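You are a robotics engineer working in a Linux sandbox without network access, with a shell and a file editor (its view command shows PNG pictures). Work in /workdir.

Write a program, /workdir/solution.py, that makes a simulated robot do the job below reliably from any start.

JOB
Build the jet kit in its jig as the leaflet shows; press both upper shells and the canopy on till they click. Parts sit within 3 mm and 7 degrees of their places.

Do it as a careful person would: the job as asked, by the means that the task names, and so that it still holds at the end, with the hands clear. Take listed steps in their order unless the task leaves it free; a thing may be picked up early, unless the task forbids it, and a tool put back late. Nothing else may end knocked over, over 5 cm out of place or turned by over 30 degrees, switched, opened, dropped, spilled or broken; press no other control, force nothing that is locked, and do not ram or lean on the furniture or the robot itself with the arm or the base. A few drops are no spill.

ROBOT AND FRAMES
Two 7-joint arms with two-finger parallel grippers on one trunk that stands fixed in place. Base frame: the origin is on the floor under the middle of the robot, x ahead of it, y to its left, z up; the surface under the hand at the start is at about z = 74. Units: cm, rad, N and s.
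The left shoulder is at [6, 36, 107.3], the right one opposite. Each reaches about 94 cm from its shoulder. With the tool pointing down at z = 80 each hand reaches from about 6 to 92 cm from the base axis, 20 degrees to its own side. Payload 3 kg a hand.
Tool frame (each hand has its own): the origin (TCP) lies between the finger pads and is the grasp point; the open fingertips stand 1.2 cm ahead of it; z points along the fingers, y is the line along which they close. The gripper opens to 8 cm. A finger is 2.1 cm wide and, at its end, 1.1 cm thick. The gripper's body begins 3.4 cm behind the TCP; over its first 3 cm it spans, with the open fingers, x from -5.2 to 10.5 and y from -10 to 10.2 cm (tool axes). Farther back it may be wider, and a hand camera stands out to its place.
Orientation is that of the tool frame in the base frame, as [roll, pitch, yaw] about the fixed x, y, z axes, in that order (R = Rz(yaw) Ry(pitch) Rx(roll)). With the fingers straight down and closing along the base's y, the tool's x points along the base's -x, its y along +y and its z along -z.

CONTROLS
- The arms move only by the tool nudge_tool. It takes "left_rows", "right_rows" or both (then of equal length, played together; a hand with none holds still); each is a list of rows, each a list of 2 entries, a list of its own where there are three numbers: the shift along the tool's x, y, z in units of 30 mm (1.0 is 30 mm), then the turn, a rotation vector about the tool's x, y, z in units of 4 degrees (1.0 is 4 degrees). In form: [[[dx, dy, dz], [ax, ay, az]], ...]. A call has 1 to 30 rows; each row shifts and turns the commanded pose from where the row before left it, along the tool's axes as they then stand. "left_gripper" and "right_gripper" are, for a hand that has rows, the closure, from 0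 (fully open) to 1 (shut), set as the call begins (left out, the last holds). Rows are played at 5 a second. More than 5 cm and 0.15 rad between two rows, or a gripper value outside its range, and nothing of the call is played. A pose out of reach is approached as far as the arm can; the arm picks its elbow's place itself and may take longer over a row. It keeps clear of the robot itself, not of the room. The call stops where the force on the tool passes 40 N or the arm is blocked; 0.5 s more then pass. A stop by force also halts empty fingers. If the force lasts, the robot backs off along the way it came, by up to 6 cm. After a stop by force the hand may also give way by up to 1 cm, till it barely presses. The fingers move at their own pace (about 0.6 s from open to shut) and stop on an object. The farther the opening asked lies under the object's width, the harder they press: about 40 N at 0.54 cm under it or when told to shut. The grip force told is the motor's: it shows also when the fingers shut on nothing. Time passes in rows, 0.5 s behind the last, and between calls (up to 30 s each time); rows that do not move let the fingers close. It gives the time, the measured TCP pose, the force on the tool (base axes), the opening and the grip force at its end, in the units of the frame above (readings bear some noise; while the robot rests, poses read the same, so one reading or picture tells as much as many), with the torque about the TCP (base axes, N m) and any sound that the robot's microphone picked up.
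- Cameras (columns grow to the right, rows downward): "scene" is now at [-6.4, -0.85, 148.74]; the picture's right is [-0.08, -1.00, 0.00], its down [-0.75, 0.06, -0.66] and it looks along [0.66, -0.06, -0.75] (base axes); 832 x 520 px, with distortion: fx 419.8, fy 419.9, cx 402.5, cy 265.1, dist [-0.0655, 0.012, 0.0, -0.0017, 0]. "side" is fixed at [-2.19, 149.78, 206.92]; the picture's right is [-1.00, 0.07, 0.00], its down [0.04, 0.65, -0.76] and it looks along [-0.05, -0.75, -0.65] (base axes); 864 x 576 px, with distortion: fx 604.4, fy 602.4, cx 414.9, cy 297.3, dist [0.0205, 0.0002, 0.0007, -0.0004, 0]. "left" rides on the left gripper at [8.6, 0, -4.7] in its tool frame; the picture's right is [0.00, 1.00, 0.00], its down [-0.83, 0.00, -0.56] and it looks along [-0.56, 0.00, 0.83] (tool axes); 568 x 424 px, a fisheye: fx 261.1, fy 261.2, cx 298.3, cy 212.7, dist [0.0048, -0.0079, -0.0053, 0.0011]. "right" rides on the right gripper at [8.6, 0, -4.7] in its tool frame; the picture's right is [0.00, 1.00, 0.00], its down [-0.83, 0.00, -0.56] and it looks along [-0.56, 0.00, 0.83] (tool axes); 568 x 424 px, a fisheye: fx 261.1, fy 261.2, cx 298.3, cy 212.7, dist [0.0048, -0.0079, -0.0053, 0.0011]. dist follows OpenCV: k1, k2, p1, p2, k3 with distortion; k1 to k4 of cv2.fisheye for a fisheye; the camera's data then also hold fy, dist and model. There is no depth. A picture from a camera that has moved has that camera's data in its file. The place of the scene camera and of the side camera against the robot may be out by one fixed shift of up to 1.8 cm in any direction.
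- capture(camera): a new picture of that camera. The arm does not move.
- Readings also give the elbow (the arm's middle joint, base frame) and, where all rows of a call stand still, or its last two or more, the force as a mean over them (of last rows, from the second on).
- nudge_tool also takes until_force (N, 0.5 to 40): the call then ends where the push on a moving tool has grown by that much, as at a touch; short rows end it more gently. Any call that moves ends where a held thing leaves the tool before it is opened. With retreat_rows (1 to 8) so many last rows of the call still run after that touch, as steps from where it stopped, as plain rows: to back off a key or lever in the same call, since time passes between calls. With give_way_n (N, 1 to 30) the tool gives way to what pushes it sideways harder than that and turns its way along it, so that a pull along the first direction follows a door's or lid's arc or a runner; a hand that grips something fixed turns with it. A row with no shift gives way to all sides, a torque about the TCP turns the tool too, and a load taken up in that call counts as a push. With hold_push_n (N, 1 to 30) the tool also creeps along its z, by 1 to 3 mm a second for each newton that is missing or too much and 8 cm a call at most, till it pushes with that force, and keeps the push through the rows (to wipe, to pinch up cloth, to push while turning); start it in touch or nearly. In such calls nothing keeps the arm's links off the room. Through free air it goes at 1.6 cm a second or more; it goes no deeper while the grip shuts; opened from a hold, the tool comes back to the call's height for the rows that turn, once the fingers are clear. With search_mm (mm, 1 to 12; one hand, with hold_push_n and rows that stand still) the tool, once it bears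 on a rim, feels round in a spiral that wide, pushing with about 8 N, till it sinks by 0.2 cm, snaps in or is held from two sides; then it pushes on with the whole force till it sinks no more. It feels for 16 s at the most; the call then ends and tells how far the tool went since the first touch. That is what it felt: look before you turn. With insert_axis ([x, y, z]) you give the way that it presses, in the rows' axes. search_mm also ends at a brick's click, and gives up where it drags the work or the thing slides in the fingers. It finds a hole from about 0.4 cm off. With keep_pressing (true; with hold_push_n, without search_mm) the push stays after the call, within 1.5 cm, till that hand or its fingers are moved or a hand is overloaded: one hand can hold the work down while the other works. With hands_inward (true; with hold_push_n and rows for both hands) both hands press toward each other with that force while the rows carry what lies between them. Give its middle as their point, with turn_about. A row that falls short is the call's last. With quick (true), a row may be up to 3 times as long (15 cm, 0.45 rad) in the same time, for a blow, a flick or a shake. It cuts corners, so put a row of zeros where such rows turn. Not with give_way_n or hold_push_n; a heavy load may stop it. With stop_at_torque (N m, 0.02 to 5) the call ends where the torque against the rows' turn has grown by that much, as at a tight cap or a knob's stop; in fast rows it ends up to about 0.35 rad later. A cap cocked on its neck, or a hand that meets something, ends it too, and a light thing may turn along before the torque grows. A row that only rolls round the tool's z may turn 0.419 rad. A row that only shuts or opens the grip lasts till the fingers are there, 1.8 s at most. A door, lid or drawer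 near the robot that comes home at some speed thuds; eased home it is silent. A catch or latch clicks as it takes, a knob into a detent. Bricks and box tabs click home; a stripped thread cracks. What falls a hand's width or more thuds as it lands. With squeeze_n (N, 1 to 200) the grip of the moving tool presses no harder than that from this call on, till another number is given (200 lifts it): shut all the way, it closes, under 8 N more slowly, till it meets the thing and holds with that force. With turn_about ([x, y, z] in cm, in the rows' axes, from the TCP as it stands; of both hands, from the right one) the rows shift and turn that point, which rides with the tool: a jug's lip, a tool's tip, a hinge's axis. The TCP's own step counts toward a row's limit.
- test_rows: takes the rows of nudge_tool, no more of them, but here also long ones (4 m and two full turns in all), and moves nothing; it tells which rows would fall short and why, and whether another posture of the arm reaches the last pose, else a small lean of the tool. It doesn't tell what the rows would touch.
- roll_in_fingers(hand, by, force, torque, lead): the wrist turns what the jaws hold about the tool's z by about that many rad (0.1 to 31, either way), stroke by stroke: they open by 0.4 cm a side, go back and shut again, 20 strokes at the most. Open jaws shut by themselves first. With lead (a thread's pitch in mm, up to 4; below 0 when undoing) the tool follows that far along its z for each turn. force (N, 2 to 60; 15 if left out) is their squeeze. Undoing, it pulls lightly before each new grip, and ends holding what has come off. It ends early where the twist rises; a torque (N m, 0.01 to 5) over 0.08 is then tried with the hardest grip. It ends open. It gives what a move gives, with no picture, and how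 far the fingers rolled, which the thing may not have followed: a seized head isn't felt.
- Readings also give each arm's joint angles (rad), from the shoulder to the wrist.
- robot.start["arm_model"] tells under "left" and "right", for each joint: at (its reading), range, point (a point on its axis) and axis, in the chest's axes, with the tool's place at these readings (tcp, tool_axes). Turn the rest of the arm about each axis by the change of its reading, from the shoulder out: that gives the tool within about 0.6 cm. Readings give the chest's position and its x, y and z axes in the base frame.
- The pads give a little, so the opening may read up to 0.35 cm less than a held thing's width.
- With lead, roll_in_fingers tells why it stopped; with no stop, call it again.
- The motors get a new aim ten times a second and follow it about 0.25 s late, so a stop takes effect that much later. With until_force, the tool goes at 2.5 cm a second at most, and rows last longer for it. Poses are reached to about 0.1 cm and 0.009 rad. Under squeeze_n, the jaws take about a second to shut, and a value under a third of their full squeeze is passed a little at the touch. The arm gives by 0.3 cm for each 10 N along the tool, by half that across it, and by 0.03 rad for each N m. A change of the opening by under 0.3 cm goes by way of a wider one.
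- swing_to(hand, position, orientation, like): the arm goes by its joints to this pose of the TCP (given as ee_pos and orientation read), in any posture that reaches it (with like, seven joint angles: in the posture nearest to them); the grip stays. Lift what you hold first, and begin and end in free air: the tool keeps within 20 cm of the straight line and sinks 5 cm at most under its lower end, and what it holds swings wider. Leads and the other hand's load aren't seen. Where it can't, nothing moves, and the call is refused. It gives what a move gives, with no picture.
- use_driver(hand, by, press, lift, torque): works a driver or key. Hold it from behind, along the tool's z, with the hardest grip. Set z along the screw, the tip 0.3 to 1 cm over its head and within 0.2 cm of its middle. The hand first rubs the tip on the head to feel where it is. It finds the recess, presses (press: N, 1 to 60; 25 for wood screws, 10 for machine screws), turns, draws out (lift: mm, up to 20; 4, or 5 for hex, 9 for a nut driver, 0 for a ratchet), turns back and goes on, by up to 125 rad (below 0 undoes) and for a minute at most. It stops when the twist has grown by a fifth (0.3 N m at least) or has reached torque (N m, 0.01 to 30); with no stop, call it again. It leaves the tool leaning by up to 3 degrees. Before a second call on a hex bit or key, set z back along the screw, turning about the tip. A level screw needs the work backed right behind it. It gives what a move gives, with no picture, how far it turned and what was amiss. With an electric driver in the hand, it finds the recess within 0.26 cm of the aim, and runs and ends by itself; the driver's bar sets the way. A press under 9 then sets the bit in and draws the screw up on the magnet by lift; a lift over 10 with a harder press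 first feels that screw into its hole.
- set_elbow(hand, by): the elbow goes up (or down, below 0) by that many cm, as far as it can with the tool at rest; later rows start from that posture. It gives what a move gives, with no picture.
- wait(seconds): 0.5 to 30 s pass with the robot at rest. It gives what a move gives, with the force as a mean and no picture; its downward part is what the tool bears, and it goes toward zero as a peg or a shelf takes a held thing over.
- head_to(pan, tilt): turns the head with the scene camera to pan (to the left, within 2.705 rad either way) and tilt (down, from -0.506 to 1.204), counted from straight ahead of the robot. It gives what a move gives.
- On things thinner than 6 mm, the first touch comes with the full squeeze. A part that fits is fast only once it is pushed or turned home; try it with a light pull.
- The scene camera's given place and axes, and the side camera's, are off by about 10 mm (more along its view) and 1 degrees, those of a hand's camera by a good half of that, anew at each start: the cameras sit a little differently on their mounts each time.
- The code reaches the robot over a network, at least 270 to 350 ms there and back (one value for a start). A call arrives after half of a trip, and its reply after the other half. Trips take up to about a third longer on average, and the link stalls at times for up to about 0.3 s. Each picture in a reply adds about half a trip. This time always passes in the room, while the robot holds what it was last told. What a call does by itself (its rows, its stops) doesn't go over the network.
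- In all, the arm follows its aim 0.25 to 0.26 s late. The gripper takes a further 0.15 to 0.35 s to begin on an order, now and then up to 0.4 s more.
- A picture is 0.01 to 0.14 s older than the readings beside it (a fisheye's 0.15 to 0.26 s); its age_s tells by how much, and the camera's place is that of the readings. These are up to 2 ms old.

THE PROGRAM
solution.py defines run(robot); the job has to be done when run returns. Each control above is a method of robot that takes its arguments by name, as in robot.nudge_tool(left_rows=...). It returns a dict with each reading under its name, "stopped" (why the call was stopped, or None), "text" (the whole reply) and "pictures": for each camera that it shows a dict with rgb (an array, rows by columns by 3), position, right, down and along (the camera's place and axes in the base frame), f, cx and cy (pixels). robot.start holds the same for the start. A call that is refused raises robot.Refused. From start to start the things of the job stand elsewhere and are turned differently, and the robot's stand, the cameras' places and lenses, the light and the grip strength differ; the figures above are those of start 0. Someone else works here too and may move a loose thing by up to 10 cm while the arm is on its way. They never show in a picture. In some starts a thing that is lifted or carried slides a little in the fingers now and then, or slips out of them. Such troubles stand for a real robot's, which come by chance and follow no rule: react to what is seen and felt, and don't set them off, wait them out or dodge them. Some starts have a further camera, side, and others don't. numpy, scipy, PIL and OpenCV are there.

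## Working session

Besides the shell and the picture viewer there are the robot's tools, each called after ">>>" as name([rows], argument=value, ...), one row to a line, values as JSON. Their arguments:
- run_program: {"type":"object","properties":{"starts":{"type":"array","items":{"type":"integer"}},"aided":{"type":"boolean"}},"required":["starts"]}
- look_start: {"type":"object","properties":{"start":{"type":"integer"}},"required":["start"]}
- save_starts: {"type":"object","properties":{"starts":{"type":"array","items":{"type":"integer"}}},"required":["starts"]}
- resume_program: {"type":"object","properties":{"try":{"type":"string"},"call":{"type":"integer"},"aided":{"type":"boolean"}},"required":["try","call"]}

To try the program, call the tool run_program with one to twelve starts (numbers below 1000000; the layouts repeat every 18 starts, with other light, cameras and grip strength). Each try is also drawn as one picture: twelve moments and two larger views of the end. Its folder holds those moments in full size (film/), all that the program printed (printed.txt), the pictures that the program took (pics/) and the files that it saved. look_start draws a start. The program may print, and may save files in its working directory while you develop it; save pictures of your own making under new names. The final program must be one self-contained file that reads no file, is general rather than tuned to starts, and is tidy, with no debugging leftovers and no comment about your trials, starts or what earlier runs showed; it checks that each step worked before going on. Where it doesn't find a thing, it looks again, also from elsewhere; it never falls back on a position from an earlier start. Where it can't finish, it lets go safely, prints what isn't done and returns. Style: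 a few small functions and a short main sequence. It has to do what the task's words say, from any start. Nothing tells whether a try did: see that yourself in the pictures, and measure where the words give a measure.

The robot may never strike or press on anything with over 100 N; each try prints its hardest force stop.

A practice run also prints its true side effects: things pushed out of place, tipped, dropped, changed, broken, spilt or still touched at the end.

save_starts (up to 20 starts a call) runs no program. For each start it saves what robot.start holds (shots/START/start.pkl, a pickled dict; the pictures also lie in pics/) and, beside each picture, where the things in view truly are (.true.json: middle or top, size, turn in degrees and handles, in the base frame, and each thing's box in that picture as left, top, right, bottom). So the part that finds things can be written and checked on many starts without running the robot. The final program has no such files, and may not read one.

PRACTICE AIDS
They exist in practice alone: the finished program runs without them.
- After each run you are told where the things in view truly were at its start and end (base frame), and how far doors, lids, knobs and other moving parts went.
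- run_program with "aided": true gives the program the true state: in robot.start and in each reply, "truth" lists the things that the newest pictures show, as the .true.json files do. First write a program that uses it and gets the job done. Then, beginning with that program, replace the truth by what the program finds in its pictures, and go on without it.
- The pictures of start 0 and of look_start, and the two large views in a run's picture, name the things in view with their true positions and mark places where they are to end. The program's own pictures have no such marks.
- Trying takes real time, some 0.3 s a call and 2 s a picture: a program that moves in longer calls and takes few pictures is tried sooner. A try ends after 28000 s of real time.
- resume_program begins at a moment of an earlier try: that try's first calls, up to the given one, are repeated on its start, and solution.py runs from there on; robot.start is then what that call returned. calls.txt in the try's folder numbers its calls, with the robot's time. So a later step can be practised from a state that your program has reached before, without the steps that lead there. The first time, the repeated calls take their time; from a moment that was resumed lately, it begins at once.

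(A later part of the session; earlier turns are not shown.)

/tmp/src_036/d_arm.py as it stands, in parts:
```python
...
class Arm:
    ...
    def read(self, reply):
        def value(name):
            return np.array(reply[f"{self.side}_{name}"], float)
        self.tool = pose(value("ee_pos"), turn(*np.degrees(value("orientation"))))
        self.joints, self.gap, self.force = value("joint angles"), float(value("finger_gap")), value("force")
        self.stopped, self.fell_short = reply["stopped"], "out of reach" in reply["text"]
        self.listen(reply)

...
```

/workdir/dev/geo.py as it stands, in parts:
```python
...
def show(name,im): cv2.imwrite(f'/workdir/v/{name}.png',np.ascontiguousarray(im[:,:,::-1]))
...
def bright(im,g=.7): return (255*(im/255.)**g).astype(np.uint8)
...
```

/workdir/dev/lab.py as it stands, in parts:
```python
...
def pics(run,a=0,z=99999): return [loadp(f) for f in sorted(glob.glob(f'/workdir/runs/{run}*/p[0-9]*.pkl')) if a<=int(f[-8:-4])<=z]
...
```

```bash
cd /workdir && cat dev/lab.py dev/v.py; cat src/b_shapes.py
```

```text
import sys,glob,pickle,time,json,os
sys.path.insert(0,'/workdir/dev')
for _f in sorted(glob.glob('/workdir/src/[a-y]_*.py')): exec(compile(open(_f).read(),_f,'exec'))
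def note(*a): pass
from geo import show,grid,ruler,bright
np.set_printoptions(precision=2,suppress=True,linewidth=170)
def obj(cls,d):
    o=cls.__new__(cls); o.__dict__.update(d); return o
def load(run):
    d=pickle.load(open(glob.glob(f'/workdir/runs/{run}*/log.pkl')[0],'rb')); d['arms']=A={a['side']:obj(Arm,a) for a in d['arms']}
    d['pics']=[obj(Picture,dict(p,arm=A[p['arm']])) for p in d['pics']]; d['scene']=obj(Picture,d['scene']); return d
def mosaic(pics,mat,x0,x1,y0,y1,res,z=0,pw=12):
    xs,ys=np.arange(x0,x1,1/res),np.arange(y0,y1,1/res); acc=0;W=1e-30
    for p in pics:
        v,s=p.plan_view(mat,xs,ys,z); e=moved(inv(mat),p.eye); w=s*(1+((xs[:,None]-e[0])**2+(ys-e[1])**2)/e[2]**2)**-pw
        acc=acc+v*w[...,None]; W=W+w
    return np.ascontiguousarray((acc/W[...,None]).astype(np.uint8).transpose(1,0,2)[::-1])
NAME={'nose ballast':'ballast','cockpit tub':'tub','ejection seat':'seat','air intake':'intake','spar carrier':'spar','tailplane':'tailplane'}
def crop(p,c,w,res,T=None,shape=None,others=None,gamma=.75):
    c=np.array(c,float); d=unit(c-p.eye); ex=unit(np.cross(p.camera[:3,1],d)); ey=np.cross(d,ex); F=pose(c,np.c_[ey,ex,-d]); g=(np.arange(int(w*res))+.5)/res-w/2
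    im=np.ascontiguousarray(bright(cv2.remap(p.rgb,p.project(moved(F,lattice(g,g,[0])[:,:,0])),None,cv2.INTER_CUBIC),gamma))
    if T is not None:
        X=moved(T,shape.visible_edges(T,p,NOTHING if others is None else others)[0])-p.eye; Y=X*(norm(c-p.eye)/(X@d))[:,None]
        for u,v in zip((Y@ex+w/2)*res-.5,(Y@ey+w/2)*res-.5):
            if 0<=u<len(im)-1 and 0<=v<len(im)-1: im[int(v):int(v)+2,int(u):int(u)+2]=(255,0,255)
    return im
def rpy(T): return Rotation.from_matrix(T[:3,:3]).as_euler('xyz',degrees=True)
def true_pose(t):
    s=SHAPES[NAME[t['name']]]; R=turn(z=t['yaw']); return pose(np.array(t['centre'])-R@((s.corners.min(0)+s.corners.max(0))/2),R)
def groups(d):
    G={}
    for p in d['pics']:
        if p.tag!='s': G.setdefault(id(p.tag),(p.tag,[]))[1].append(p)
    return list(G.values())
RUNS=(18,19,21,22,24,25,27,28,31,35)
def old(p):
    C=p.camera; return dict(rgb=p.rgb,position=C[:3,3],right=C[:3,0],down=C[:3,1],along=C[:3,2],f=p.focal[0],fy=p.focal[1],cx=p.centre[0],cy=p.centre[1],dist=p.dist,model='fisheye',gap=p.gap)
def multifit(build,par,inst,dof=(0,1,5),its=2,step=.15):
    """inst: [(T,pics)]; joint fit of the dimensions over all instances"""
    import mesh as M
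    names=list(par); par=dict(par); inst=[[T,[old(p) for p in P]] for T,P in inst]; dof=list(dof); k=len(dof)
    for R in (4,3,2,2)[-its-1:]:
        me=M.Mesh(build(**par),step); dP=[me.pts(np.vstack([v for v,f in build(**{**par,n:par[n]+.01})]))-me.P for n in names]; rows=[]
        for j,(T,L) in enumerate(inst):
            for p in L:
                i,sil=me.visible(moved(inv(T),p['position'])); X=moved(T,me.P[i]); ok=M.free(p,M.proj(p,X)); i=i[ok];X=X[ok]
                if len(i)<3: continue
                uv,n,g,d,G,sc=M.profiles(p,X,me.T[i]@T[:3,:3].T,R); gl=g@T[:3,:3]; J=np.zeros((len(i),len(names)+k*len(inst)))
                J[:,:len(names)]=np.stack([(gl*q[i]).sum(1)*100 for q in dP],1); J[:,len(names)+k*j:][:,:k]=np.c_[gl,np.cross(me.P[i],gl)][:,dof]
                rows.append((J,*M.peaks(G,d),np.minimum(sc*me.len[i]/3,1)))
        J,D,S,w=map(np.concatenate,zip(*rows)); x,H,sup=M.solve(J,D,S,w,np.eye(J.shape[1])*100,np.geomspace(R*.45,.6,8))
        for n,v in zip(names,x): par[n]+=v
        for j,it in enumerate(inst): e=np.zeros(6); e[dof]=x[len(names)+k*j:][:k]; it[0]=it[0]@twist(e)
    sd=np.sqrt(np.diag(inv(H+np.eye(len(H))))); print(len(inst),'sup %.2f'%sup,', '.join(f'{n}={par[n]:.2f}'+('?' if s>.015 else '') for n,s in zip(names,sd)))
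    return par,[T for T,_ in inst]
LAID=[('engine',(11.17,-11,1.0)),('engine',(20.97,-11,1.0)),('nozzle',(27.84,-12.47,1.1)),('nozzle',(33.64,-12.47,1.1)),('fin',(41.28,-8.15,0)),('fin',(41.28,-12.95,0)),('starboard wing',(39.83,.5,1.74)),('port wing',(29.83,13,1.74)),('nose cone',(-15.5,-13.03,1.72)),('hull',(0,0,0))]
def exact(d):
    m=d['mat']; return pose((round((m[0,3]-.5)/5)*5+.5,round(m[1,3]/5)*5,75),turn(z=-90))
def nearby(P,c,r=19): return [p for p in P if norm((p.eye-c)[:2])<r and p.shows(p.project(np.array([c])))[0]]
def hull_pose(d):
    P=[p for p in d['pics'] if p.tag=='s']; return exact(d)
def laid_cloud(): return np.vstack([moved(pose(a),SHAPES[k].cloud) for k,a in LAID]+[SHAPES['fixtures'].cloud])
def best_views(P,c,n=4):
    Q=[p for p in P if p.shows(p.project(np.array([c])))[0]]; return sorted(Q,key=lambda p:norm(p.eye-c))[:n]
class Fake:
    def __init__(s,n): s.start=pickle.load(open(f'/workdir/shots/{n%18}/start.pkl','rb'))
OFFS={0:(0,0),1:(10,10),2:(-5,-5),3:(-15,5),4:(-10,15),5:(-5,5),6:(0,10),7:(-10,0),8:(0,10),9:(10,0),10:(-20,10),11:(0,0),12:(-10,5),13:(-20,15),14:(10,10),15:(-15,5),16:(0,10),17:(10,0)}
def fake_bench(n,found):
    b=Bench(Fake(n)); dx,dy=OFFS[n%18]; b.mat=b.table=pose((65.5+dx,dy,75),turn(z=-90)); b.fixtures.where=b.hull.where=b.mat
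    found=list(found)+[(k,b.mat@pose(a)) for k,A in CRADLES.items() for a in A if k!='hull' and k not in [f[0] for f in found]]
    for k,w in found: next(t for t in b.parts if t.kind==k and t.where is None).where=w
    return b
def describe(b,p):
    a,g=p.stations()[:2]; f=lambda T:f'{np.degrees(np.arccos(-T[2,2])):.0f}'; cl=None
    return f"{p.arm.side[0]} w{p.grip.width:.1f} c{p.grip.cost:.1f} lean{f(a)}/{f(g)}"
def loadp(f):
    d=pickle.load(open(f,'rb')); s=d['state']; b=Bench.__new__(Bench); b.pulled=False; b.shoved=[]; b.arms=[obj(Arm,dict(dict(mishaps=[]),**a,load=None)) for a in s['arms']]; b.mat,b.table=s['mat'],s['table']
    b.fixtures,b.hull,*b.parts=[Thing(k,w,None if i is None else LEAFLET[i]) for k,w,i in s['things']]
    for k,v in s.get('extra',{}).items(): setattr(b,k,v)
    a=next(a for a in b.arms if a.side==d['side']); a.load=None if d['load'] is None else b.parts[d['load']]
    p=obj(Picture,dict(d['pic'],arm=a)); p.bench=b; p.truth=d.get('truth'); p.n=int(f[-8:-4]); return p
def pics(run,a=0,z=99999): return [loadp(f) for f in sorted(glob.glob(f'/workdir/runs/{run}*/p[0-9]*.pkl')) if a<=int(f[-8:-4])<=z]
def loads(run,i):
    s=pickle.load(open(glob.glob(f'/workdir/runs/{run}*/s{i:02d}.pkl')[0],'rb')); b=Bench.__new__(Bench); b.pulled=False; b.shoved=[]; b.arms=[obj(Arm,dict(dict(mishaps=[]),**a,load=None)) for a in s['arms']]; b.mat,b.table=s['mat'],s['table']
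    b.fixtures,b.hull,*b.parts=[Thing(k,w,None if i is None else LEAFLET[i]) for k,w,i in s['things']]
    for k,v in s.get('extra',{}).items(): setattr(b,k,v)
    return b
exec(open('/workdir/dev/lab.py').read())
r,a,z=sys.argv[1],int(sys.argv[2]),int(sys.argv[3])
fs=[f for f in sorted(glob.glob(f'/workdir/runs/{r}*/p[0-9]*.pkl')) if a<=int(f[-8:-4])<=z]
fs=[fs[i] for i in np.unique(np.linspace(0,len(fs)-1,int(sys.argv[4]) if len(sys.argv)>4 else 6).astype(int))]
ims=[]
for f in fs:
    im=np.ascontiguousarray(bright(pickle.load(open(f,'rb'))['pic']['rgb'][:330,60:540],.8)); cv2.putText(im,f[-8:-4],(5,20),0,.7,(255,255,0),2); ims.append(im)
while len(ims)%3: ims.append(0*ims[0])
show('a',np.vstack([np.hstack(ims[i:i+3]) for i in range(0,len(ims),3)]))


# ---------------------------------------------------------------- shapes

def loft(rings, paint, capped=True):
    """A body through rings of points, as corners and painted faces; paint may differ from ring to ring."""
    rings = np.array(rings, float)
    count, size = rings.shape[:2]
    paints = [paint] * count if isinstance(paint, str) else paint
    faces = [([i * size + j, i * size + (j + 1) % size, (i + 1) * size + (j + 1) % size, (i + 1) * size + j], paints[i])
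             for i in range(count - 1) for j in range(size)]
    if capped:
        faces += [(list(range(size)), paints[0]), (list(range((count - 1) * size, count * size)), paints[-1])]
    return rings.reshape(-1, 3), faces


def oblong(x, y, length, width, z):
    return [(x + a * length / 2, y + b * width / 2, z) for a, b in ((-1, -1), (1, -1), (1, 1), (-1, 1))]


def block(x, y, length, width, bottom, top, paint):
    return loft([oblong(x, y, length, width, z) for z in (bottom, top)], paint)


def pocket(x, y, outer, inner, bottom, top, paint, floor=None):
    return loft([oblong(x, y, *outer, bottom), oblong(x, y, *outer, top), oblong(x, y, *inner, top),
                 oblong(x, y, *inner, floor or bottom)], paint, capped=False)


def plate(outline, half_width, paint):
    return loft([[(x, y, z) for x, z in outline] for y in (-half_width, half_width)], paint)


def turned(profile, paint, y=0, z=0):
    angles = np.arange(20) * np.pi / 10
    return loft([np.c_[np.full(20, x), y + r * np.cos(angles), z + r * np.sin(angles)] for x, r in profile], paint)


def arch(x, half_width, height, roundness, base=0, sweep=(0, 180), count=13):
    angles = np.radians(np.linspace(*sweep, count))
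    return [(x, half_width * np.sign(c) * abs(c) ** roundness, base + height * abs(s) ** roundness)
            for c, s in zip(np.cos(angles), np.sin(angles))]


def aerofoil(lead, trail, half_thickness):
    return [(lead + u * (trail - lead), v * half_thickness)
            for u, v in ((0, 0), (.27, 1), (.65, 1), (1, 0), (.65, -1), (.27, -1))]


def mirrored(bodies):
    return [(corners * (1, -1, 1), faces) for corners, faces in bodies]


def both_sides(*bodies):
    return list(bodies) + mirrored(bodies)


def hidden(points, eye, triangles):
    """Which points have a triangle between them and the eye."""
    a, b, c = (triangles - eye).astype(np.float32).transpose(1, 0, 2)
    rays, normal = (points - eye).astype(np.float32), np.cross(b - a, c - a)
    depth = dot(normal, a)
    covered = rays @ (normal * np.sign(depth)[:, None]).T * .996 > np.abs(depth)
    for start, end in ((a, b), (b, c), (c, a)):
        covered &= rays @ (np.cross(start, end - start) * np.sign(depth)[:, None]).T > 0
    return covered.any(1)


class Shape:
    """Bodies as triangles, as points along their edges and as painted points on their skin."""

    def __init__(self, bodies, spacing=.2):
        polygons = [(corners[face], paint) for corners, faces in bodies for face, paint in faces]
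        self.triangles = np.array([(p[0], p[i], p[i + 1]) for p, _ in polygons for i in range(1, len(p) - 1)])
        self.corners = np.vstack([corners for corners, _ in bodies])
        self.sample_skin([paint for p, paint in polygons for _ in p[2:]], 1.5 * spacing)
        self.sample_edges(bodies, spacing)
        self.centre = self.skin.mean(0)
        self.radius = norm(self.corners - self.centre, axis=1).max()
        self.cloud = np.vstack([self.skin, self.edges[::2]])

    def sample_skin(self, paints, spacing):
        a, b, c = self.triangles.transpose(1, 0, 2)
        normals = np.cross(b - a, c - a)
        area = np.cumsum(norm(normals, axis=1)) / 2
        which = np.searchsorted(area, np.arange(spacing ** 2 / 2, area[-1], spacing ** 2))
        shares = np.outer(np.arange(len(which)), (.7549, .5698)) % 1
        shares = np.where(shares.sum(1, keepdims=True) > 1, 1 - shares, shares)
        self.skin = a[which] + shares[:, :1] * (b - a)[which] + shares[:, 1:] * (c - a)[which]
        self.normals, self.paints = unit(normals[which]), np.array([PAINTS.index(paint) for paint in paints])[which]

    def sample_edges(self, bodies, spacing):
        rows = []
        for corners, faces in bodies:
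            beside = {}
            for face, paint in faces:
                for ends in zip(face, face[1:] + face[:1]):
                    beside.setdefault(tuple(sorted(ends)), []).append((corners[face].mean(0), paint))
            for (i, j), sides in beside.items():
                length, along = norm(corners[j] - corners[i]), unit(corners[j] - corners[i])
                flanks = np.array([sides[0][0], sides[-1][0]]) - corners[i]
                flanks = unit(flanks - np.outer(flanks @ along, along))
                sharp = flanks[0] @ flanks[1] > -.8 or sides[0][1] != sides[-1][1]
                count = max(1, round(length / spacing)) * (length > .06)
                rows += [(*(corners[i] + along * length * (k + .5) / count), *along, *flanks.ravel(), length / count, sharp)
                         for k in range(count)]
        self.edges, self.along, self.flank, self.other_flank, rest = np.split(np.array(rows), [3, 6, 9, 12], 1)
        self.lengths, self.sharp = rest[:, 0], rest[:, 1] > 0

    def outline(self, eye):
        """Which edge points lie on a contour as seen from the eye."""
        across = np.cross(self.edges - eye, self.along)
        return dot(across, self.flank) * dot(across, self.other_flank) > 0

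    def in_sight(self, points, where, picture, others):
        """Which of its points a picture shows; others are triangles of things that may be in the way."""
        seen = picture.shows(picture.project(moved(where, points))) if len(points) else np.zeros(0, bool)
        eye, others = moved(inv(where), picture.eye), moved(inv(where), others)
        seen[seen] = ~hidden(points[seen], eye, np.concatenate([self.triangles, others]))
        return seen

    def visible_edges(self, where, picture, others):
        """Edge points in sight, about three pixels apart, with their directions and how surely each shows."""
        eye = moved(inv(where), picture.eye)
        contour, offsets = self.outline(eye), self.edges - eye
        angles = self.lengths * norm(np.cross(self.along, unit(offsets)), axis=1) / norm(offsets, axis=1)
        chosen = np.flatnonzero(np.diff(np.cumsum(angles * picture.focal[0] * (contour | self.sharp)) // 3, prepend=0))
        chosen = chosen[self.in_sight(self.edges[chosen], where, picture, others)]
        return self.edges[chosen], self.along[chosen], np.where(contour[chosen], 1, .6)


# Log brightness, log red/green and log blue/green under a standard light, and how much each of them varies.
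TONES = {"mat": (4.31, -.40, -.12, .3, .08, .04), "table": (5.05, .05, -.11, .18, .02, .025),
         "grey": (5.1, -.045, 0, .35, .035, .03), "white": (5.2, .01, -.06, .25, .03, .03),
         "cream": (5.34, .03, -.14, .22, .03, .04), "black": (3.7, -.02, -.05, .5, .09, .09),
         "olive": (4.3, -.15, -.45, .55, .07, .16), "orange": (4.6, .52, -.55, .4, .17, .22),
         "steel": (4.85, 0, -.08, .6, .07, .06), "brass": (4.3, .31, -.56, .45, .09, .15),
         "iron": (4.1, .06, -.07, .45, .08, .09), "glass": (4.75, -.11, .01, .25, .05, .03),
         "wood": (4.7, .2, -.4, .4, .08, .12), "khaki": (4.19, -.03, -.27, .42, .05, .09),
         "yellow": (4.83, .12, -.54, .3, .07, .15), "rust": (4, .63, -.85, .6, .13, .24)}
PAINTS = list(TONES)
DECK = 2.6


def hull_bodies():
    def deck(*stations):
        return loft([[(x, -w, DECK - .55), (x, w, DECK - .55), (x, w, DECK + .02), (x, -w, DECK + .02)]
                     for x, w in stations], "white")

    def seat(x, y, length, width, height):
        return pocket(x, y, (length + .3, width + .3), (length, width), DECK + .02, DECK + .02 + height, "white")

    def bulkhead(ends, half_width, height, roundness):
        return loft([arch(x, half_width, height, roundness, DECK) + [(x, -half_width, 2.05), (x, half_width, 2.05)]
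                     for x in ends], "grey")

    return [deck((-10.07, 1.73), (-8, 1.95), (-4.1, 1.95)), deck((-4.21, 4.31), (15, 4.31), (18.59, 3.85)),
            seat(-8.59, 0, 1.8, 1.95, .36), seat(-4.01, 0, 6.15, 2.78, .35), seat(5.39, 0, 2.93, 2.93, .45),
            seat(16.65, 0, 2.55, 2.55, .3), bulkhead((-10.41, -10.05), 1.72, 2.4, .6), bulkhead((18.59, 19), 3.71, 2.64, .4),
            turned([(-12.02, .55), (-11.82, .7), (-10.45, .7)], "white", 0, 3.4),
            *both_sides(seat(-1.91, 3.09, 3.75, 1.66, .27), seat(11, 1.7, 6.75, 2.15, .68),
                        turned([(20.5, .45), (20.3, .6), (19, .6)], "white", 1.7, 3.87))]


def fixture_bodies():
    """The jig and the rests, in the mat's frame."""
    jig = both_sides(block(-6.55, 2.25, 1.7, .55, 0, 2.4, "wood"), block(-4.7, 3.4, .8, 1.45, 0, 2.4, "wood"),
                     *(block(x, 4.67, 1.7, .6, 0, 2.4, "wood") for x in (-.55, 12.45)))
    rails = [block(x, y + side * offset, length, width, 0, height, "wood")
             for x, y, length, offset, width, height in
             ((11.2, -11, 5.2, 1.15, .25, .5), (21, -11, 5.2, 1.15, .25, .5), (28.6, -12.47, 1.6, 1.28, .25, .5),
              (34.4, -12.47, 1.6, 1.28, .25, .5), (41.4, -8.15, 4, .4, .4, .9), (41.4, -12.95, 4, .4, .4, .9),
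              (-16.6, -13.03, 1.6, 1.75, .3, .8)) for side in (-1, 1)]
    bars = [block(x, y, 6.4, .8, 0, 1.3, "black") for x, y in ((30.3, 6), (30.3, 11.8), (40.3, 7.6), (40.3, 1.7))]
    return jig + rails + bars + [block(19.45, 0, .85, 3.2, 0, 2.4, "wood")]


def tub_bodies():
    return [block(0, 0, 5.91, 2.5, 0, .18, "olive")] + [
        body for x in (-1.4, 1.4) for body in (pocket(x, 0, (2.68, 2.58), (1.71, 1.63), .18, 1.57, "olive", .35),
                                               block(x - 1.05, 0, .31, 1.94, 1.57, 2.14, "iron"),
                                               *both_sides(block(x + .1, 1.08, 1.2, .25, 1.57, 1.6, "iron")))]


def seat_bodies():
    return [plate([(.12, 1.3), (.12, 2.52), (.67, 2.52), (.67, 0), (-.67, 0), (-.67, 1.3)], .68, "black"),
            plate([(-.65, 1.3), (.12, 1.3), (.12, 2.46), (0, 2.46), (0, 1.41), (-.65, 1.41)], .53, "khaki"),
            block(.34, 0, .64, .89, 2.52, 3.02, "black"), block(-.05, 0, .14, .63, 2.88, 3.02, "yellow")]


def intake_bodies():
    return [plate([(-1.79, 0), (1.79, 0), (1.79, 2.33), (-2.67, 2.17), (-1.79, .4)], .735, "grey"),
            *both_sides(block(-1.41, .74, .3, .02, .74, 2.18, "orange"))]


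def spar_bodies():
    bar = [[(x * width / 2, y, z) for x, z in ((-1, .76), (1, .76), (1, 1.17), (-1, 1.17))]
           for y, width in ((1.4, 2.23), (7.8, 2.23), (8.2, 1.7))]
    return [block(0, 0, 2.8, 2.8, 0, 2.35, "cream"), *both_sides(loft(bar, "cream"))]


def tailplane_bodies():
    def blade(stations, paint):
        return loft([[(lead, y, .7 - t), (trail, y, .7 - t), (trail, y, .7 + t), (lead, y, .7 + t)]
                     for y, lead, trail, t in stations], paint)
    return [block(0, 0, 2.39, 2.39, 0, 1.82, "grey"),
            *both_sides(blade([(1.2, -1.4, 1.41, .15), (4.43, -1.4, 1.41, .15)], "grey"),
                        blade([(4.43, -1.4, 1.93, .14), (8.58, 1.8, 3.88, .08), (9.5, 2.5, 4.31, .07)], ["grey", "orange"]))]


def front_shell_bodies():
    nose = ((-5.2, 1.8, 2.36), (-3.8, 1.85, 2.49), (-2.51, 1.92, 2.63))
    cheek = [arch(x, w, h, .53, 0, (0, 78), 7) + [(x, .8, h - .4), (x, w - .55, h - .5), (x, w - .55, 0)] for x, w, h in nose]
    wall = [[(x, y, z) for y, z in ((1.93, 0), (1.92, 1), (1.88, 1.8), (1.77, 2.33), (1.37, 2.33), (1.37, 0))]
            for x in (-2.51, 4.19)]
    panel = [[(x, -.8, h - .4), (x, -.8, h - .03), (x, 0, h), (x, .8, h - .03), (x, .8, h - .4)] for x, _, h in nose[::2]]
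    return [loft(panel, "iron"), loft([arch(4.19, 1.93, 2.65, .53, count=17), arch(5.14, 1.93, 2.8, .53, count=17)], "grey"),
            *both_sides(loft(cheek, "grey"), loft(wall, "grey"), block(.9, 1.91, 5, .06, .83, 1.1, "orange"))]


def rear_shell_bodies():
    def half_width(x):
        return np.interp(x, (14.6, 18.15), (4.29, 3.85))

    def roof(x, height):
        inner = half_width(x) - 1
        rise = np.degrees(np.arcsin((1.5 / height) ** (1 / .37)))
        return arch(x, half_width(x), height, .37, 0, (rise, 180 - rise), 11) + [
            (x, -inner, 1.5), (x, -inner, 2.4), (x, inner, 2.4), (x, inner, 1.5)]

    skirts = [loft([[(x, half_width(x) - d, z) for d, z in ((0, low), (.05, 1.5), (1, 1.5), (1, low))] for x in ends], "grey")
              for *ends, low in ((0, 3.87, 0), (3.87, 6.15, 1.3), (6.15, 14.8, 0), (14.8, 18.15, .9))]
    spine = [arch(x, w, h, .54, 2.6, count=11)
             for x, w, h in ((0, 1.2, 1.54), (3, 1.2, 1.52), (6, 1.15, 1.3), (9.5, 1, 1.05), (13.6, .55, .36))]
    return [loft([roof(0, 2.8), roof(14.6, 2.77), roof(18.15, 2.65)], "grey"), loft(spine, "grey"),
            *both_sides(*skirts, pocket(15.28, 2.62, (3.72, .85), (3.35, .47), 2.4, 3.61, "grey", 2.8))]


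def canopy_bodies():
    stations = ((-3.28, .7), (-3.15, .8), (-2.12, 1.66), (-1.99, 1.7), (0, 1.82), (.13, 1.82), (2.2, 1.75), (3.17, 1.42), (3.3, 1.39))
    paints = ["iron", "glass", "iron", "glass", "iron", "glass", "glass", "iron"]
    corners, faces = loft([arch(x, 1.56, height, .57) for x, height in stations], paints, capped=False)
    del faces[12::13]
    return [(corners, faces), *both_sides(block(0, 1.45, 6.6, .26, 0, .2, "iron"))]


def fin_bodies():
    blade = [[(x, y, z) for x, y in aerofoil(lead, trail, t)] for lead, trail, t, z in ((-2.59, 2.63, .2, .93), (1.55, 3.82, .12, 5.82))]
    return [loft(blade, "rust"), block(0, 0, 3.1, .34, 0, .93, "rust"),
            plate([(-.53, 2.23), (1.49, 2.23), (1.75, 2.97), (.05, 2.97)], .21, "wood")]


def wing_bodies():
    stations = ((0, -3.54, 3.9, .41), (4, -1.64, 4.71, .4), (10.41, 2.1, 5.75, .16), (11.42, 2.68, 5.91, .14))
    return [loft([[(x, y, z) for x, z in aerofoil(lead, trail, t)] for y, lead, trail, t in stations], ["grey", "grey", "orange"])]


def engine_bodies():
    profile = [(-3.32, .82), (-3.07, 1), (-1.2, 1), (-1.15, .9), (-.45, .9), (.2, 1), (3.04, 1), (3.32, .85)]
    return [turned(profile, ["steel"] * 3 + ["brass"] * 4)]


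def nozzle_bodies():
    return [turned([(1.5, .66), (0, .66), (0, 1.12), (1.08, 1.15), (2.59, .9), (2.59, .85), (1.6, .7)], "iron")]


def nose_bodies():
    return [turned([(-1.5, .75), (0, .75), (0, 1.7), (-1.1, 1.64), (-2.2, 1.46), (-3.3, 1.11), (-4.4, .64), (-5.1, .24),
                    (-5.4, .04)], "black")]


SHAPES = {
    "hull": Shape(hull_bodies(), .3), "fixtures": Shape(fixture_bodies(), .3),
    "ballast": Shape([block(0, 0, 1.54, 1.73, 0, 1.51, "steel")], .12), "tub": Shape(tub_bodies()),
    "seat": Shape(seat_bodies(), .12), "intake": Shape(intake_bodies(), .15), "engine": Shape(engine_bodies()),
    "tailplane": Shape(tailplane_bodies(), .25), "spar": Shape(spar_bodies(), .25),
    "front shell": Shape(front_shell_bodies(), .25), "rear shell": Shape(rear_shell_bodies(), .35),
    "fin": Shape(fin_bodies()), "canopy": Shape(canopy_bodies()), "nozzle": Shape(nozzle_bodies(), .15),
    "nose cone": Shape(nose_bodies()),
    "starboard wing": Shape(wing_bodies(), .25), "port wing": Shape(mirrored(wing_bodies()), .25)}


ROUND = ("engine", "nozzle", "nose cone")


@cache
def symmetries(kind):
    """The turns that leave a part as it was, other than the roll of a round one."""
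    flips = {"ballast": [(0, 0, 180), (180, 0, 0), (0, 180, 0)], "spar": [(0, 0, 180)]}.get(kind, [])
    middle = pose((0, 0, SHAPES[kind].corners[:, 2].max() / 2))
    return [np.eye(4)] + [middle @ pose(axes=turn(*flip)) @ inv(middle) for flip in flips]
```

```bash
cd /workdir && cat src/e_fit.py src/f_find.py; python3 dev/v.py 036_start108 224 301 400 >/dev/null; python3 - <<'E'
exec(open('/workdir/dev/lab.py').read())
ims=[]
for n in (158,224,262,301):
    p=pics('036_start108',n,n)[0]; ims.append(bright(p.rgb[40:300,150:450],.9))
show('a',np.hstack(ims))
E
```

```text
# ---------------------------------------------------------------- matching shapes to pictures

NOTHING = np.zeros((0, 3, 3))


def edges_beside(picture, points, along, reach):
    """Across each edge point: pixels per cm of shift, and the offsets and strengths of the picture's edges."""
    pixels = picture.project(points[:, None] + np.vstack([np.zeros(3), .05 * np.eye(3)]))
    slope = (pixels[:, 1:] - pixels[:, :1]) / .05
    tangent = unit(np.einsum("ni,nij->nj", along, slope))
    normal, steps = tangent[:, ::-1] * (-1, 1), np.arange(-reach - 1, reach + 1.1, .5)
    line = pixels[:, :1] + normal[:, None] * steps[:, None]
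    profile = sum(picture.sample(picture.plain, line + k * tangent[:, None]).astype(np.float32) for k in (-1, 0, 1)) / 3
    change = norm(profile[:, 2:] - profile[:, :-2], axis=2) / (profile.mean((1, 2))[:, None] + 25)
    before, at, after = change[:, :-2], change[:, 1:-1], change[:, 2:]
    peak = (at >= before) & (at > after)
    offsets = steps[2:-2] + peak * .25 * (before - after) / np.minimum(before - 2 * at + after, -1e-9)
    return dot(slope, normal[:, None]), offsets, peak * at ** 2 / (at ** 2 + .12 ** 2)


def refine(shape, guess, pictures, spread, axes=np.eye(3), reaches=(7, 4, 2), others=NOTHING):
    """Move a shape till its edges lie on those in the pictures; gives the pose and the share of edges found.

    spread says how far the guess may be out along (cm) and about (degrees) the given axes.
    """
    where, total, support = guess, np.zeros(6), 0
    stiffness = np.diag(4 / np.r_[spread[:3], np.radians(spread[3:])] ** 2)
    for reach in reaches:
        pivot, parts = pose(moved(where, shape.centre), axes), []
        for picture in pictures:
            points, along, weight = shape.visible_edges(where, picture, others)
            if len(points):
                points = moved(where, points)
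                slope, offsets, strength = edges_beside(picture, points, along @ where[:3, :3].T, reach)
                parts.append((np.c_[slope @ axes, np.cross(points - pivot[:3, 3], slope) @ axes], offsets, strength, weight))
        if not parts:
            return guess, 0
        slope, offsets, strength, weight = map(np.concatenate, zip(*parts))
        step = np.zeros(6)
        for blur in np.geomspace(.45 * reach, .7, 8):
            pull = strength * np.exp(-.5 * ((offsets - (slope @ step)[:, None]) / blur) ** 2)
            found = pull.sum(1)
            weighted = slope.T * weight / (found + .15)
            step = np.linalg.solve(weighted * found @ slope + stiffness, weighted @ dot(pull, offsets) - stiffness @ total)
        where, total = pivot @ twist(step) @ inv(pivot) @ where, total + step
        support = np.average(np.minimum(found, 1), weights=weight)
    return where, support


class Imprint:
    """The edges of a held part just as one picture shows them; it serves as the part's shape in later pictures."""

    def __init__(self, shape, where, picture):
        self.seen, self.support = refine(shape, where, [picture], (.08, .04, .04, 1, 1, 1), picture.tool[:3, :3], (4, 2))
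        points, along, _ = shape.visible_edges(self.seen, picture, NOTHING)
        points, along = moved(self.seen, points), along @ self.seen[:3, :3].T
        slope, offsets, strength = edges_beside(picture, points, along, 2)
        best = np.arange(len(points)), (strength * np.exp(-offsets ** 2 / 12)).argmax(1)
        points, plain = points + slope * (offsets[best] / dot(slope, slope))[:, None], strength[best] > .25
        self.centre, self.edges, self.along = shape.centre, moved(inv(where), points[plain]), along[plain] @ where[:3, :3]

    def visible_edges(self, *_):
        return self.edges, self.along, np.ones(len(self.edges))


# ---------------------------------------------------------------- finding parts

CELL = .25
TALLEST_TEMPLATE = 4.5


@cache
def rests(kind):
    """The ways a part can lie on a level surface, upright first."""
    shape = SHAPES[kind]
    hull, found = ConvexHull(shape.corners), [pose((0, 0, -shape.corners[:, 2].min()))]
    for face in hull.equations[np.argsort(-hull.equations[:, 3])]:
        axes = Rotation.align_vectors([-UP], [face[:3]])[0].as_matrix()
        points, centre = shape.corners @ axes.T, axes @ shape.centre
        feet = points[points[:, 2] < points[:, 2].min() + .08]
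        margin = -(ConvexHull(feet[:, :2], qhull_options="QJ").equations @ np.r_[centre[:2], 1]).max()
        alike = [rest[2, :3] @ same[:3, :3] @ axes[2] > .97 for rest in found for same in symmetries(kind)]
        if margin > .2 * (centre[2] - feet[0, 2]) and not any(alike) and (kind not in ROUND or abs(axes[2, 0]) > .9):
            found.append(pose((0, 0, -points[:, 2].min()), axes))
    return found + [pose((0, 0, shape.corners[:, 2].max()), turn(x=180))] * (kind == "canopy")


def leanings(shape, rest, both_ways):
    """Poses in which a part leans out of a rest about one of its axes, or also about both."""
    steps = np.minimum(20, np.degrees(2.6 / np.ptp(moved(rest, shape.corners), axis=0)[1::-1]))
    angles = itertools.product(*(step * np.arange(-(28 // step), 28 // step + 1) for step in steps))
    poses = [pose(axes=turn(x, y)) @ rest for x, y in angles if (x or y) and (both_ways or not x * y)]
    return [shifted(where, -UP * moved(where, shape.corners)[:, 2].min()) for where in poses]


def spread_out(items, count):
    return items[np.linspace(0, len(items) - 1, min(count, len(items))).astype(int)]


@cache
def templates(kind, tumbled):
    """Templates of a part in its rests and, second, leaning: out of the upright rest or, if it has tumbled, out of any."""
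    shape = SHAPES[kind]
    leaning = [where for rest in rests(kind)[:None if tumbled else 1] for where in leanings(shape, rest, tumbled)]
    return [[template(shape, where) for where in poses] for poses in (rests(kind), leaning)]


def template(shape, rest):
    """What shows of a resting part from above (skin and paints, edges and ways, the ground around), and its underside."""
    rest, span = shifted(rest, -moved(rest, shape.centre) * (1, 1, 0)), np.arange(-12, 12, .2)
    eye, cloud = moved(inv(rest), (0, 0, 40)), moved(rest, shape.cloud)
    skin = np.flatnonzero(~hidden(shape.skin, eye, shape.triangles) & (np.abs(shape.normals @ rest[2, :3]) > .3))
    edges = np.flatnonzero(~hidden(shape.edges, eye, shape.triangles) & (np.abs(shape.along @ rest[2, :3]) < .7)
                           & (shape.outline(eye) | shape.sharp))
    skin, edges, around = spread_out(skin, 50), spread_out(edges, 60), lattice(span, span, [0]).reshape(-1, 3)
    distance = KDTree(cloud * (1, 1, 0)).query(around, distance_upper_bound=1)[0]
    along, cloud = shape.along[edges] @ rest[:3, :3].T, cloud[cloud[:, 2].argsort()]
    underside = cloud[np.unique((2.5 * cloud[:, :2] / shape.radius).round(), axis=0, return_index=True)[1]]
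    return (moved(rest, shape.skin[skin]), shape.paints[skin], moved(rest, shape.edges[edges]),
            np.degrees(np.arctan2(along[:, 1], along[:, 0])), around[spread_out(np.flatnonzero(np.abs(distance - .7) < .1), 30)],
            underside, rest)


class Sweep:
    """What a set of pictures shows on levels over a patch of the bench: paints, ways of edges and bare ground.

    A part may lie on the ground or, in a sweep with some rise, up to so high on other things.
    """

    def __init__(self, pictures, mat, corners, margin=11, rise=0):
        corners = np.clip(corners, *TABLE_CORNERS)
        self.xs, self.ys = (np.arange(low - margin, high + margin, CELL) for low, high in corners.T)
        self.pictures, self.mat, self.spots, self.rise = pictures, mat, lattice(self.xs, self.ys, [0])[:, :, 0], rise
        self.levels, self.inside = np.arange(-MAT_THICKNESS, rise + TALLEST_TEMPLATE + .1, .5), within(corners, self.spots)
        total = np.zeros((len(self.levels), len(self.xs), len(self.ys), len(PAINTS) + 3), np.float32)
        for picture in pictures:
            self.add(total, picture)
        total /= total[..., -1:] + .01
        *paints, cosine, sine, _ = np.moveaxis(total, -1, 0)
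        ways = [np.float16(np.cos(angle) * cosine + np.sin(angle) * sine) for angle in np.arange(8) * np.pi / 4]
        self.volume = np.stack([np.maximum(*paints[:2]), *paints[1:], *ways], out=np.empty((len(PAINTS) + 8, *sine.shape), np.float16))
        self.edginess = cv2.blur(np.hypot(cosine, sine)[2:7].mean(0), (7, 7)) * self.inside

    def add(self, total, picture):
        eye = moved(inv(self.mat), picture.eye)
        near = tuple(slice(*np.searchsorted(axis, (at - 1.2 * eye[2], at + 1.2 * eye[2])))
                     for axis, at in zip((self.xs, self.ys), eye))
        spots, smooth = self.spots[near], cv2.GaussianBlur(picture.plain, (0, 0), 1).astype(np.float32)
        if min(spots.shape[:2]) < 3:
            return
        weight = np.float32(1 + (norm(spots[..., :2] - eye[:2], axis=-1) / eye[2]) ** 2) ** -4
        odds = odds_table()[picture.tones(self.mat)]
        for level, z in zip(total, self.levels):
            pixels = picture.project(moved(self.mat, spots + z * UP))
            view = picture.sample(smooth, pixels)
            across, along = np.gradient(view, axis=(0, 1)) / (view.mean(2, keepdims=True) + 25)
            edge = np.dstack([dot(along, along) - dot(across, across), -2 * dot(across, along)])
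            edge /= np.hypot(edge[..., :1], edge[..., 1:]) + .08 ** 2
            layers = np.dstack([picture.sample(odds, pixels) / np.float32(255), edge, np.ones_like(weight)])
            level[near] += layers * (weight * picture.shows(pixels))[..., None]

    def cells(self, offsets):
        return (offsets[:, :2] / CELL).round().astype(int) @ (len(self.ys), 1)

    def relief(self, points):
        """The height over each spot of the ground or of the highest of some points."""
        heights = np.float32(np.where(within(MAT_CORNERS, self.spots), 0, -MAT_THICKNESS))
        points = points[within(self.spots[[0, -1], [0, -1], :2], points)]
        np.maximum.at(heights.ravel(), self.cells(points - self.spots[0, 0]), points[:, 2] - .2)
        return cv2.morphologyEx(heights, cv2.MORPH_CLOSE, np.ones((3, 3))).ravel()

    def likely_spots(self, shape, taken):
        """Spots where the middle of a shape may be: away from taken points or, in a sweep with some rise, close to them."""
        clearance = KDTree(taken * (1, 1, 0)).query(self.spots, distance_upper_bound=shape.radius)[0]
        if self.rise:
            return self.spots[self.inside & (clearance < shape.radius)]
        paints = self.volume[np.bincount(shape.paints).argmax(), 1:7].mean(0, np.float32)
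        promise = cv2.dilate(cv2.blur(paints, (5, 5)) + .2, np.ones((7, 7))) * np.minimum(self.edginess, .2) * (clearance > .8)
        return self.spots.reshape(-1, 3)[np.argsort(-promise.ravel())[:min(7000, np.count_nonzero(promise > 0))]]

    def matches(self, pattern, spots, relief, yaws):
        """The best spots for a template that is let down onto a relief, at each yaw, with their scores."""
        skin, paints, edges, ways, around, underside, rest = pattern
        points, flat, cells = np.vstack([skin, around, edges]), self.volume.ravel(), self.cells(spots - self.spots[0, 0])[:, None]
        weights = np.float32(np.concatenate([np.full(len(p), w / len(p)) for p, w in ((skin, 1.5), (around, .8), (edges, 2))]))
        levels = (2 * np.clip(points[:, 2], 0, TALLEST_TEMPLATE)).round().astype(int)
        for yaw in yaws if len(spots) else ():
            bases = (relief[cells + self.cells(underside @ turn(z=yaw).T)] - np.float32(underside[:, 2])).max(1)
            bases = np.clip((2 * bases).round() / 2, -MAT_THICKNESS, self.rise)
            starts = cells + np.searchsorted(self.levels, bases)[:, None] * len(relief)
            channels = np.r_[paints, 0 * around[:, 0], len(PAINTS) + ((ways + yaw) / 22.5).round() % 8].astype(int)
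            offsets = (channels * len(self.levels) + levels) * len(relief) + self.cells(points @ turn(z=yaw).T)
            some = np.argsort(-flat[starts + offsets[::5]] @ weights[::5])[:300]
            scores = flat[starts[some] + offsets] @ weights
            for _ in range(3):
                best = some[scores.argmax()]
                yield scores.max(), pose(spots[best] + bases[best] * UP, turn(z=yaw)) @ rest
                scores[norm(spots[some] - spots[best], axis=1) < 2.5] = -9

    def proposals(self, kind, taken):
        """For the few best sites, the best upright and other poses (in the mat's frame) of a part."""
        shape, found, sites = SHAPES[kind], [], []
        spots, yaws = self.likely_spots(shape, taken), np.arange(0, 360, 360 / (int(14 * shape.radius) + 6))
        uneven = within(MAT_CORNERS, spots, -shape.radius) & ~within(MAT_CORNERS, spots, 1) | (self.rise > 0)
        relief = self.relief(taken if self.rise else taken[:0])
        for patterns, allowed in zip(templates(kind, self.rise > 0), (spots, spots[uneven])):
            found += [match for pattern in patterns for match in self.matches(pattern, allowed, relief, yaws)]
        for _, where in sorted(found, key=lambda entry: -entry[0])[:20000]:
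            centre = moved(where, shape.centre)
            site = next((site for site in sites if norm((site[0] - centre)[:2]) < 2.5), None)
            if site is None and len(sites) < 5:
                sites.append(site := (centre, [], []))
            like = site and site[1 + (where[2, 2] > .9999)]
            if site and len(like) < 4 and all(apart(kind, where, other) > .2 * shape.radius + .5 for other in like):
                like.append(where)
        return [poses for _, *poses in sites]


def apart(kind, first, second):
    """How far the corners of a part lie apart, at most, between two poses."""
    corners = spread_out(SHAPES[kind].corners, 16)
    return min(norm(moved(first @ same, corners) - moved(second, corners), axis=1).max() for same in symmetries(kind))


def likeness(shape, where, pictures, mat, others=NOTHING):
    """How well the colours in the pictures agree with the paints of a shape."""
    chosen, agreed, total = spread_out(np.arange(len(shape.skin)), 400), 0, 1e-6
    for picture in pictures:
        seen = chosen[shape.in_sight(shape.skin[chosen], where, picture, others)]
        if len(seen):
            points = moved(where, shape.skin[seen])
            facing = np.abs(dot(unit(points - picture.eye), shape.normals[seen] @ where[:3, :3].T))
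            columns, rows = picture.project(points).round().astype(int).T
            odds = odds_table()[picture.tones(mat)[rows, columns], shape.paints[seen]]
            agreed, total = agreed + facing @ odds / 255, total + facing.sum()
    return agreed / total


@dataclass
class Match:
    where: np.ndarray
    quality: float


NO_MATCH = Match(np.eye(4), 0)


def nearest(pictures, point, count=4):
    showing = [picture for picture in pictures if picture.shows(picture.project(point[None]))[0]]
    return sorted(showing, key=lambda picture: norm(picture.eye - point))[:count]


def matched(kind, guess, pictures, mat, spread=(.5, .5, .4, 8, 8, 8), others=NOTHING):
    shape = SHAPES[kind]
    pictures = nearest(pictures, moved(guess, shape.centre))
    where, support = refine(shape, guess, pictures, spread, others=others)
    upright = where[2, 2] > .8 or kind in ROUND
    return Match(where, support * likeness(shape, where, pictures, mat, others) * (1 if upright else .85))


def best_of(matches):
    return max(matches, key=lambda match: match.quality, default=NO_MATCH)


def exposure(shape, where, pictures, others):
    """The share of a shape's outside that other things leave in sight."""
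    points = spread_out(shape.skin, 150)
    free, seen = (sum(shape.in_sight(points, where, picture, triangles).sum() for picture in pictures)
                  for triangles in (NOTHING, others))
    return seen / max(free, 1)


def search(kind, sweep, taken, hiders):
    """The best match for a part in the pictures of a sweep; hiders gives the triangles of other things near a point."""
    def tried(guess):
        centre = moved(sweep.mat @ guess, SHAPES[kind].centre)
        pictures, others = nearest(sweep.pictures, centre), hiders(centre)
        match = matched(kind, sweep.mat @ guess, pictures, sweep.mat, others=others)
        return Match(match.where, match.quality * min(1, exposure(SHAPES[kind], match.where, pictures, others) / .7) ** 2)
    sites = [(best_of(tried(poses[0]) for poses in site if poses), site) for site in sweep.proposals(kind, taken)]
    return best_of(match for first, site in sorted(sites, key=lambda entry: -entry[0].quality)[:2]
                   for match in [first, *(tried(guess) for poses in site for guess in poses[1:])])
```

View /workdir/v/a.png

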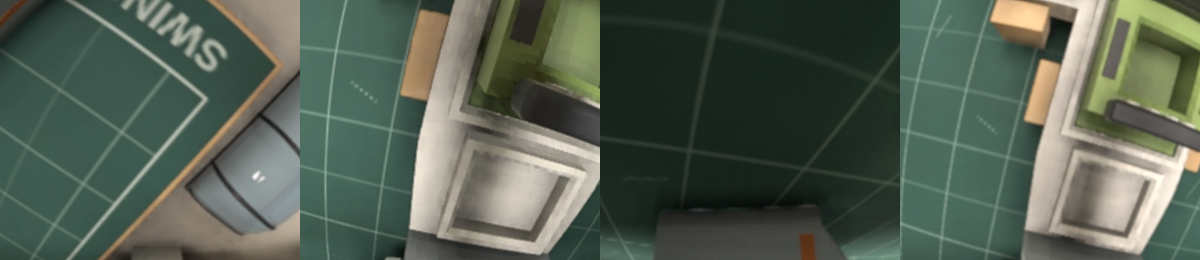

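```bash
cd /workdir && ./lg 036_start110 730 830 | cut -c1-150 | head -24; echo; ./lg 036_start116 1040 1330 "inhand|review" | cut -c1-150 | head -50; python3 dev/v.py 036_start110 745 790 6
```

```text
731 gap engine -0.17 (-0.4 0.6 0.2) [0.01 0.05 -0.02|-0.1 -0.1 0.3]
732   inhand TRUE[ 0.01 -0.06  0.04] dyaw-91 tilt90/0
732 held engine 0.64 0.56 [0.01 -0.09 0.03|-0.0 0.2 0.1]
736 DROP engine 2/9 (11.0 -1.8 7.1) 0.00
736 !! Trying again, as I let go.
750 review engine q0.11 0.33
764 wide engine 0 q0.49
770   located TRUE[ 0.04 -0.02 -0.  ] dyaw90 tilt90/0
770 review rear shell q0.55 0.14
782   located TRUE[ 0.02 -0.01 -0.  ] dyaw90 tilt90/0
782 via engine None
782 !! Trying again, as no hand can get at the engine.
796 review engine q0.48 0.04
803   located TRUE[ 0.03 -0.04 -0.  ] dyaw90 tilt90/0
803 via engine None
803 !! Trying again, as no hand can get at the engine.
817 review engine q0.49 0.06
817 review canopy q0.68 0.20
824   located TRUE[ 0.02 -0.07 -0.  ] dyaw90 tilt90/0
824 via engine None
824 !! Trying again, as no hand can get at the engine.

1042 DROP spar 5/15 (-1.0 2.7 9.9) 0.00
1042 !! Trying again, as I let go.
1062 close spar q0.05
1070 wide spar 0 q0.07
1076 close spar q0.05
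1076 wide spar 6 q0.47
1082 close spar q0.46
1082   located TRUE[ 0.04  0.01 -0.5 ] dyaw180 tilt172/8
1094 close spar q0.47
1094   located TRUE[-0.   -0.01 -0.5 ] dyaw180 tilt172/8
1094 misfit spar [-12.80 5.00 0.49|-3.3 7.6 -4.5]
1094 plan left w2.8 tcp[0.37 0.   2.95] lean11/18 c1.7 from[-7.5  4.9  3.1]
1104 gap spar -0.13 (0.2 0.1 0.0) [-0.03 0.03 -0.02|0.0 -0.1 0.0]
1105 held spar 0.56 0.66 [0.11 0.01 -0.02|0.0 -0.1 0.1]
1109 track spar 175 q0.71 q0.00 
1111 touch spar [-0.08 0.00 0.47|0.0 -0.1 -0.1] (0.6 -0.9 0.1)
1112 settle [-0.09 -0.03 0.46|0.1 -0.2 -0.2] (0.3 -1.4 3.7)
1113 touch spar [-0.10 -0.04 0.47|0.0 -0.1 -0.1] (-0.1 -0.6 0.6)
1114 rub [-0.10 -0.02 0.46|0.0 -0.1 -0.1] (-1.4 1.2 4.3)
1115 touch spar [-0.08 -0.01 0.47|0.0 -0.1 -0.3] (0.5 0.4 -0.1)
1116 settle [-0.08 -0.03 0.46|0.1 -0.2 -0.2] (1.8 -0.9 3.0)
1117 touch spar [-0.09 -0.05 0.47|0.0 -0.1 -0.3] (0.0 -0.6 1.3)
1118 rub [0.01 0.06 0.45|0.0 -0.1 0.0] (0.3 0.1 2.2)
1119 touch spar [-0.00 -0.01 0.45|-0.1 0.0 0.0] (1.2 0.1 0.9)
1120 settle [-0.01 -0.02 0.44|-0.0 -0.1 -0.0] (0.4 -0.4 4.8)
1121 touch spar [-0.01 -0.03 0.45|-0.1 0.0 0.0] (-0.1 1.1 1.0)
1122 rub [-0.03 0.04 0.44|0.0 0.0 -0.0] (0.2 0.8 2.7)
1123 touch spar [-0.03 0.01 0.45|-0.1 0.0 0.0] (0.1 0.4 1.5)
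1124 settle [-0.08 0.02 0.46|-0.1 -0.1 0.0] (-0.7 0.1 3.8)
1125 touch spar [-0.07 0.02 0.47|-0.0 0.0 -0.1] (0.9 0.3 0.5)
1126 rub [-0.00 -0.12 0.46|-0.0 0.0 -0.1] (-0.8 1.1 4.1)
1127 touch spar [-0.01 -0.11 0.47|-0.0 0.0 -0.1] (0.0 0.0 0.6)
1128 settle [-0.04 -0.10 0.46|-0.1 -0.1 0.0] (-0.6 -1.5 4.2)
1129 touch spar [-0.03 -0.09 0.47|-0.0 0.0 -0.0] (-0.6 -0.5 0.4)
1131 track spar 175 q0.73 q0.00 
1137 touch spar [0.01 -0.06 0.48|-0.0 0.0 -0.0] (0.3 0.1 0.3)
1138 settle [-0.01 -0.10 0.47|0.0 -0.1 -0.0] (-0.1 -1.1 2.7)
1139 touch spar [0.01 -0.08 0.48|-0.1 0.0 0.0] (-0.4 -0.8 0.0)
1140 rub [-0.13 0.04 0.46|0.0 0.0 0.1] (-0.7 1.4 3.9)
1141 touch spar [-0.11 0.02 0.47|-0.1 0.0 0.0] (0.1 -0.8 -0.2)
1142 settle [-0.11 0.03 0.46|0.0 -0.1 -0.0] (0.0 0.3 3.0)
1143 touch spar [-0.11 0.03 0.47|-0.1 0.1 0.0] (-0.6 0.1 0.5)
1144 rub [0.00 -0.04 0.45|-0.1 0.1 0.0] (-1.2 1.4 4.4)
1145 touch spar [-0.01 -0.01 0.46|-0.1 0.1 0.0] (0.1 0.2 2.0)
1146 settle [-0.02 -0.04 0.45|0.0 -0.1 -0.0] (0.0 0.7 5.0)
1147 touch spar [-0.02 -0.04 0.46|-0.0 0.0 -0.0] (0.5 0.2 2.1)
1148 rub [-0.04 0.00 0.45|0.0 -0.1 -0.0] (0.4 0.0 3.3)
1149 touch spar [-0.04 -0.04 0.46|-0.1 0.0 0.0] (-0.2 0.4 0.3)
1150 settle [-0.03 -0.06 0.45|-0.1 0.0 0.0] (-1.6 1.0 4.9)
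1151 touch spar [-0.03 -0.06 0.46|-0.1 0.0 0.0] (-0.1 0.5 0.5)
```

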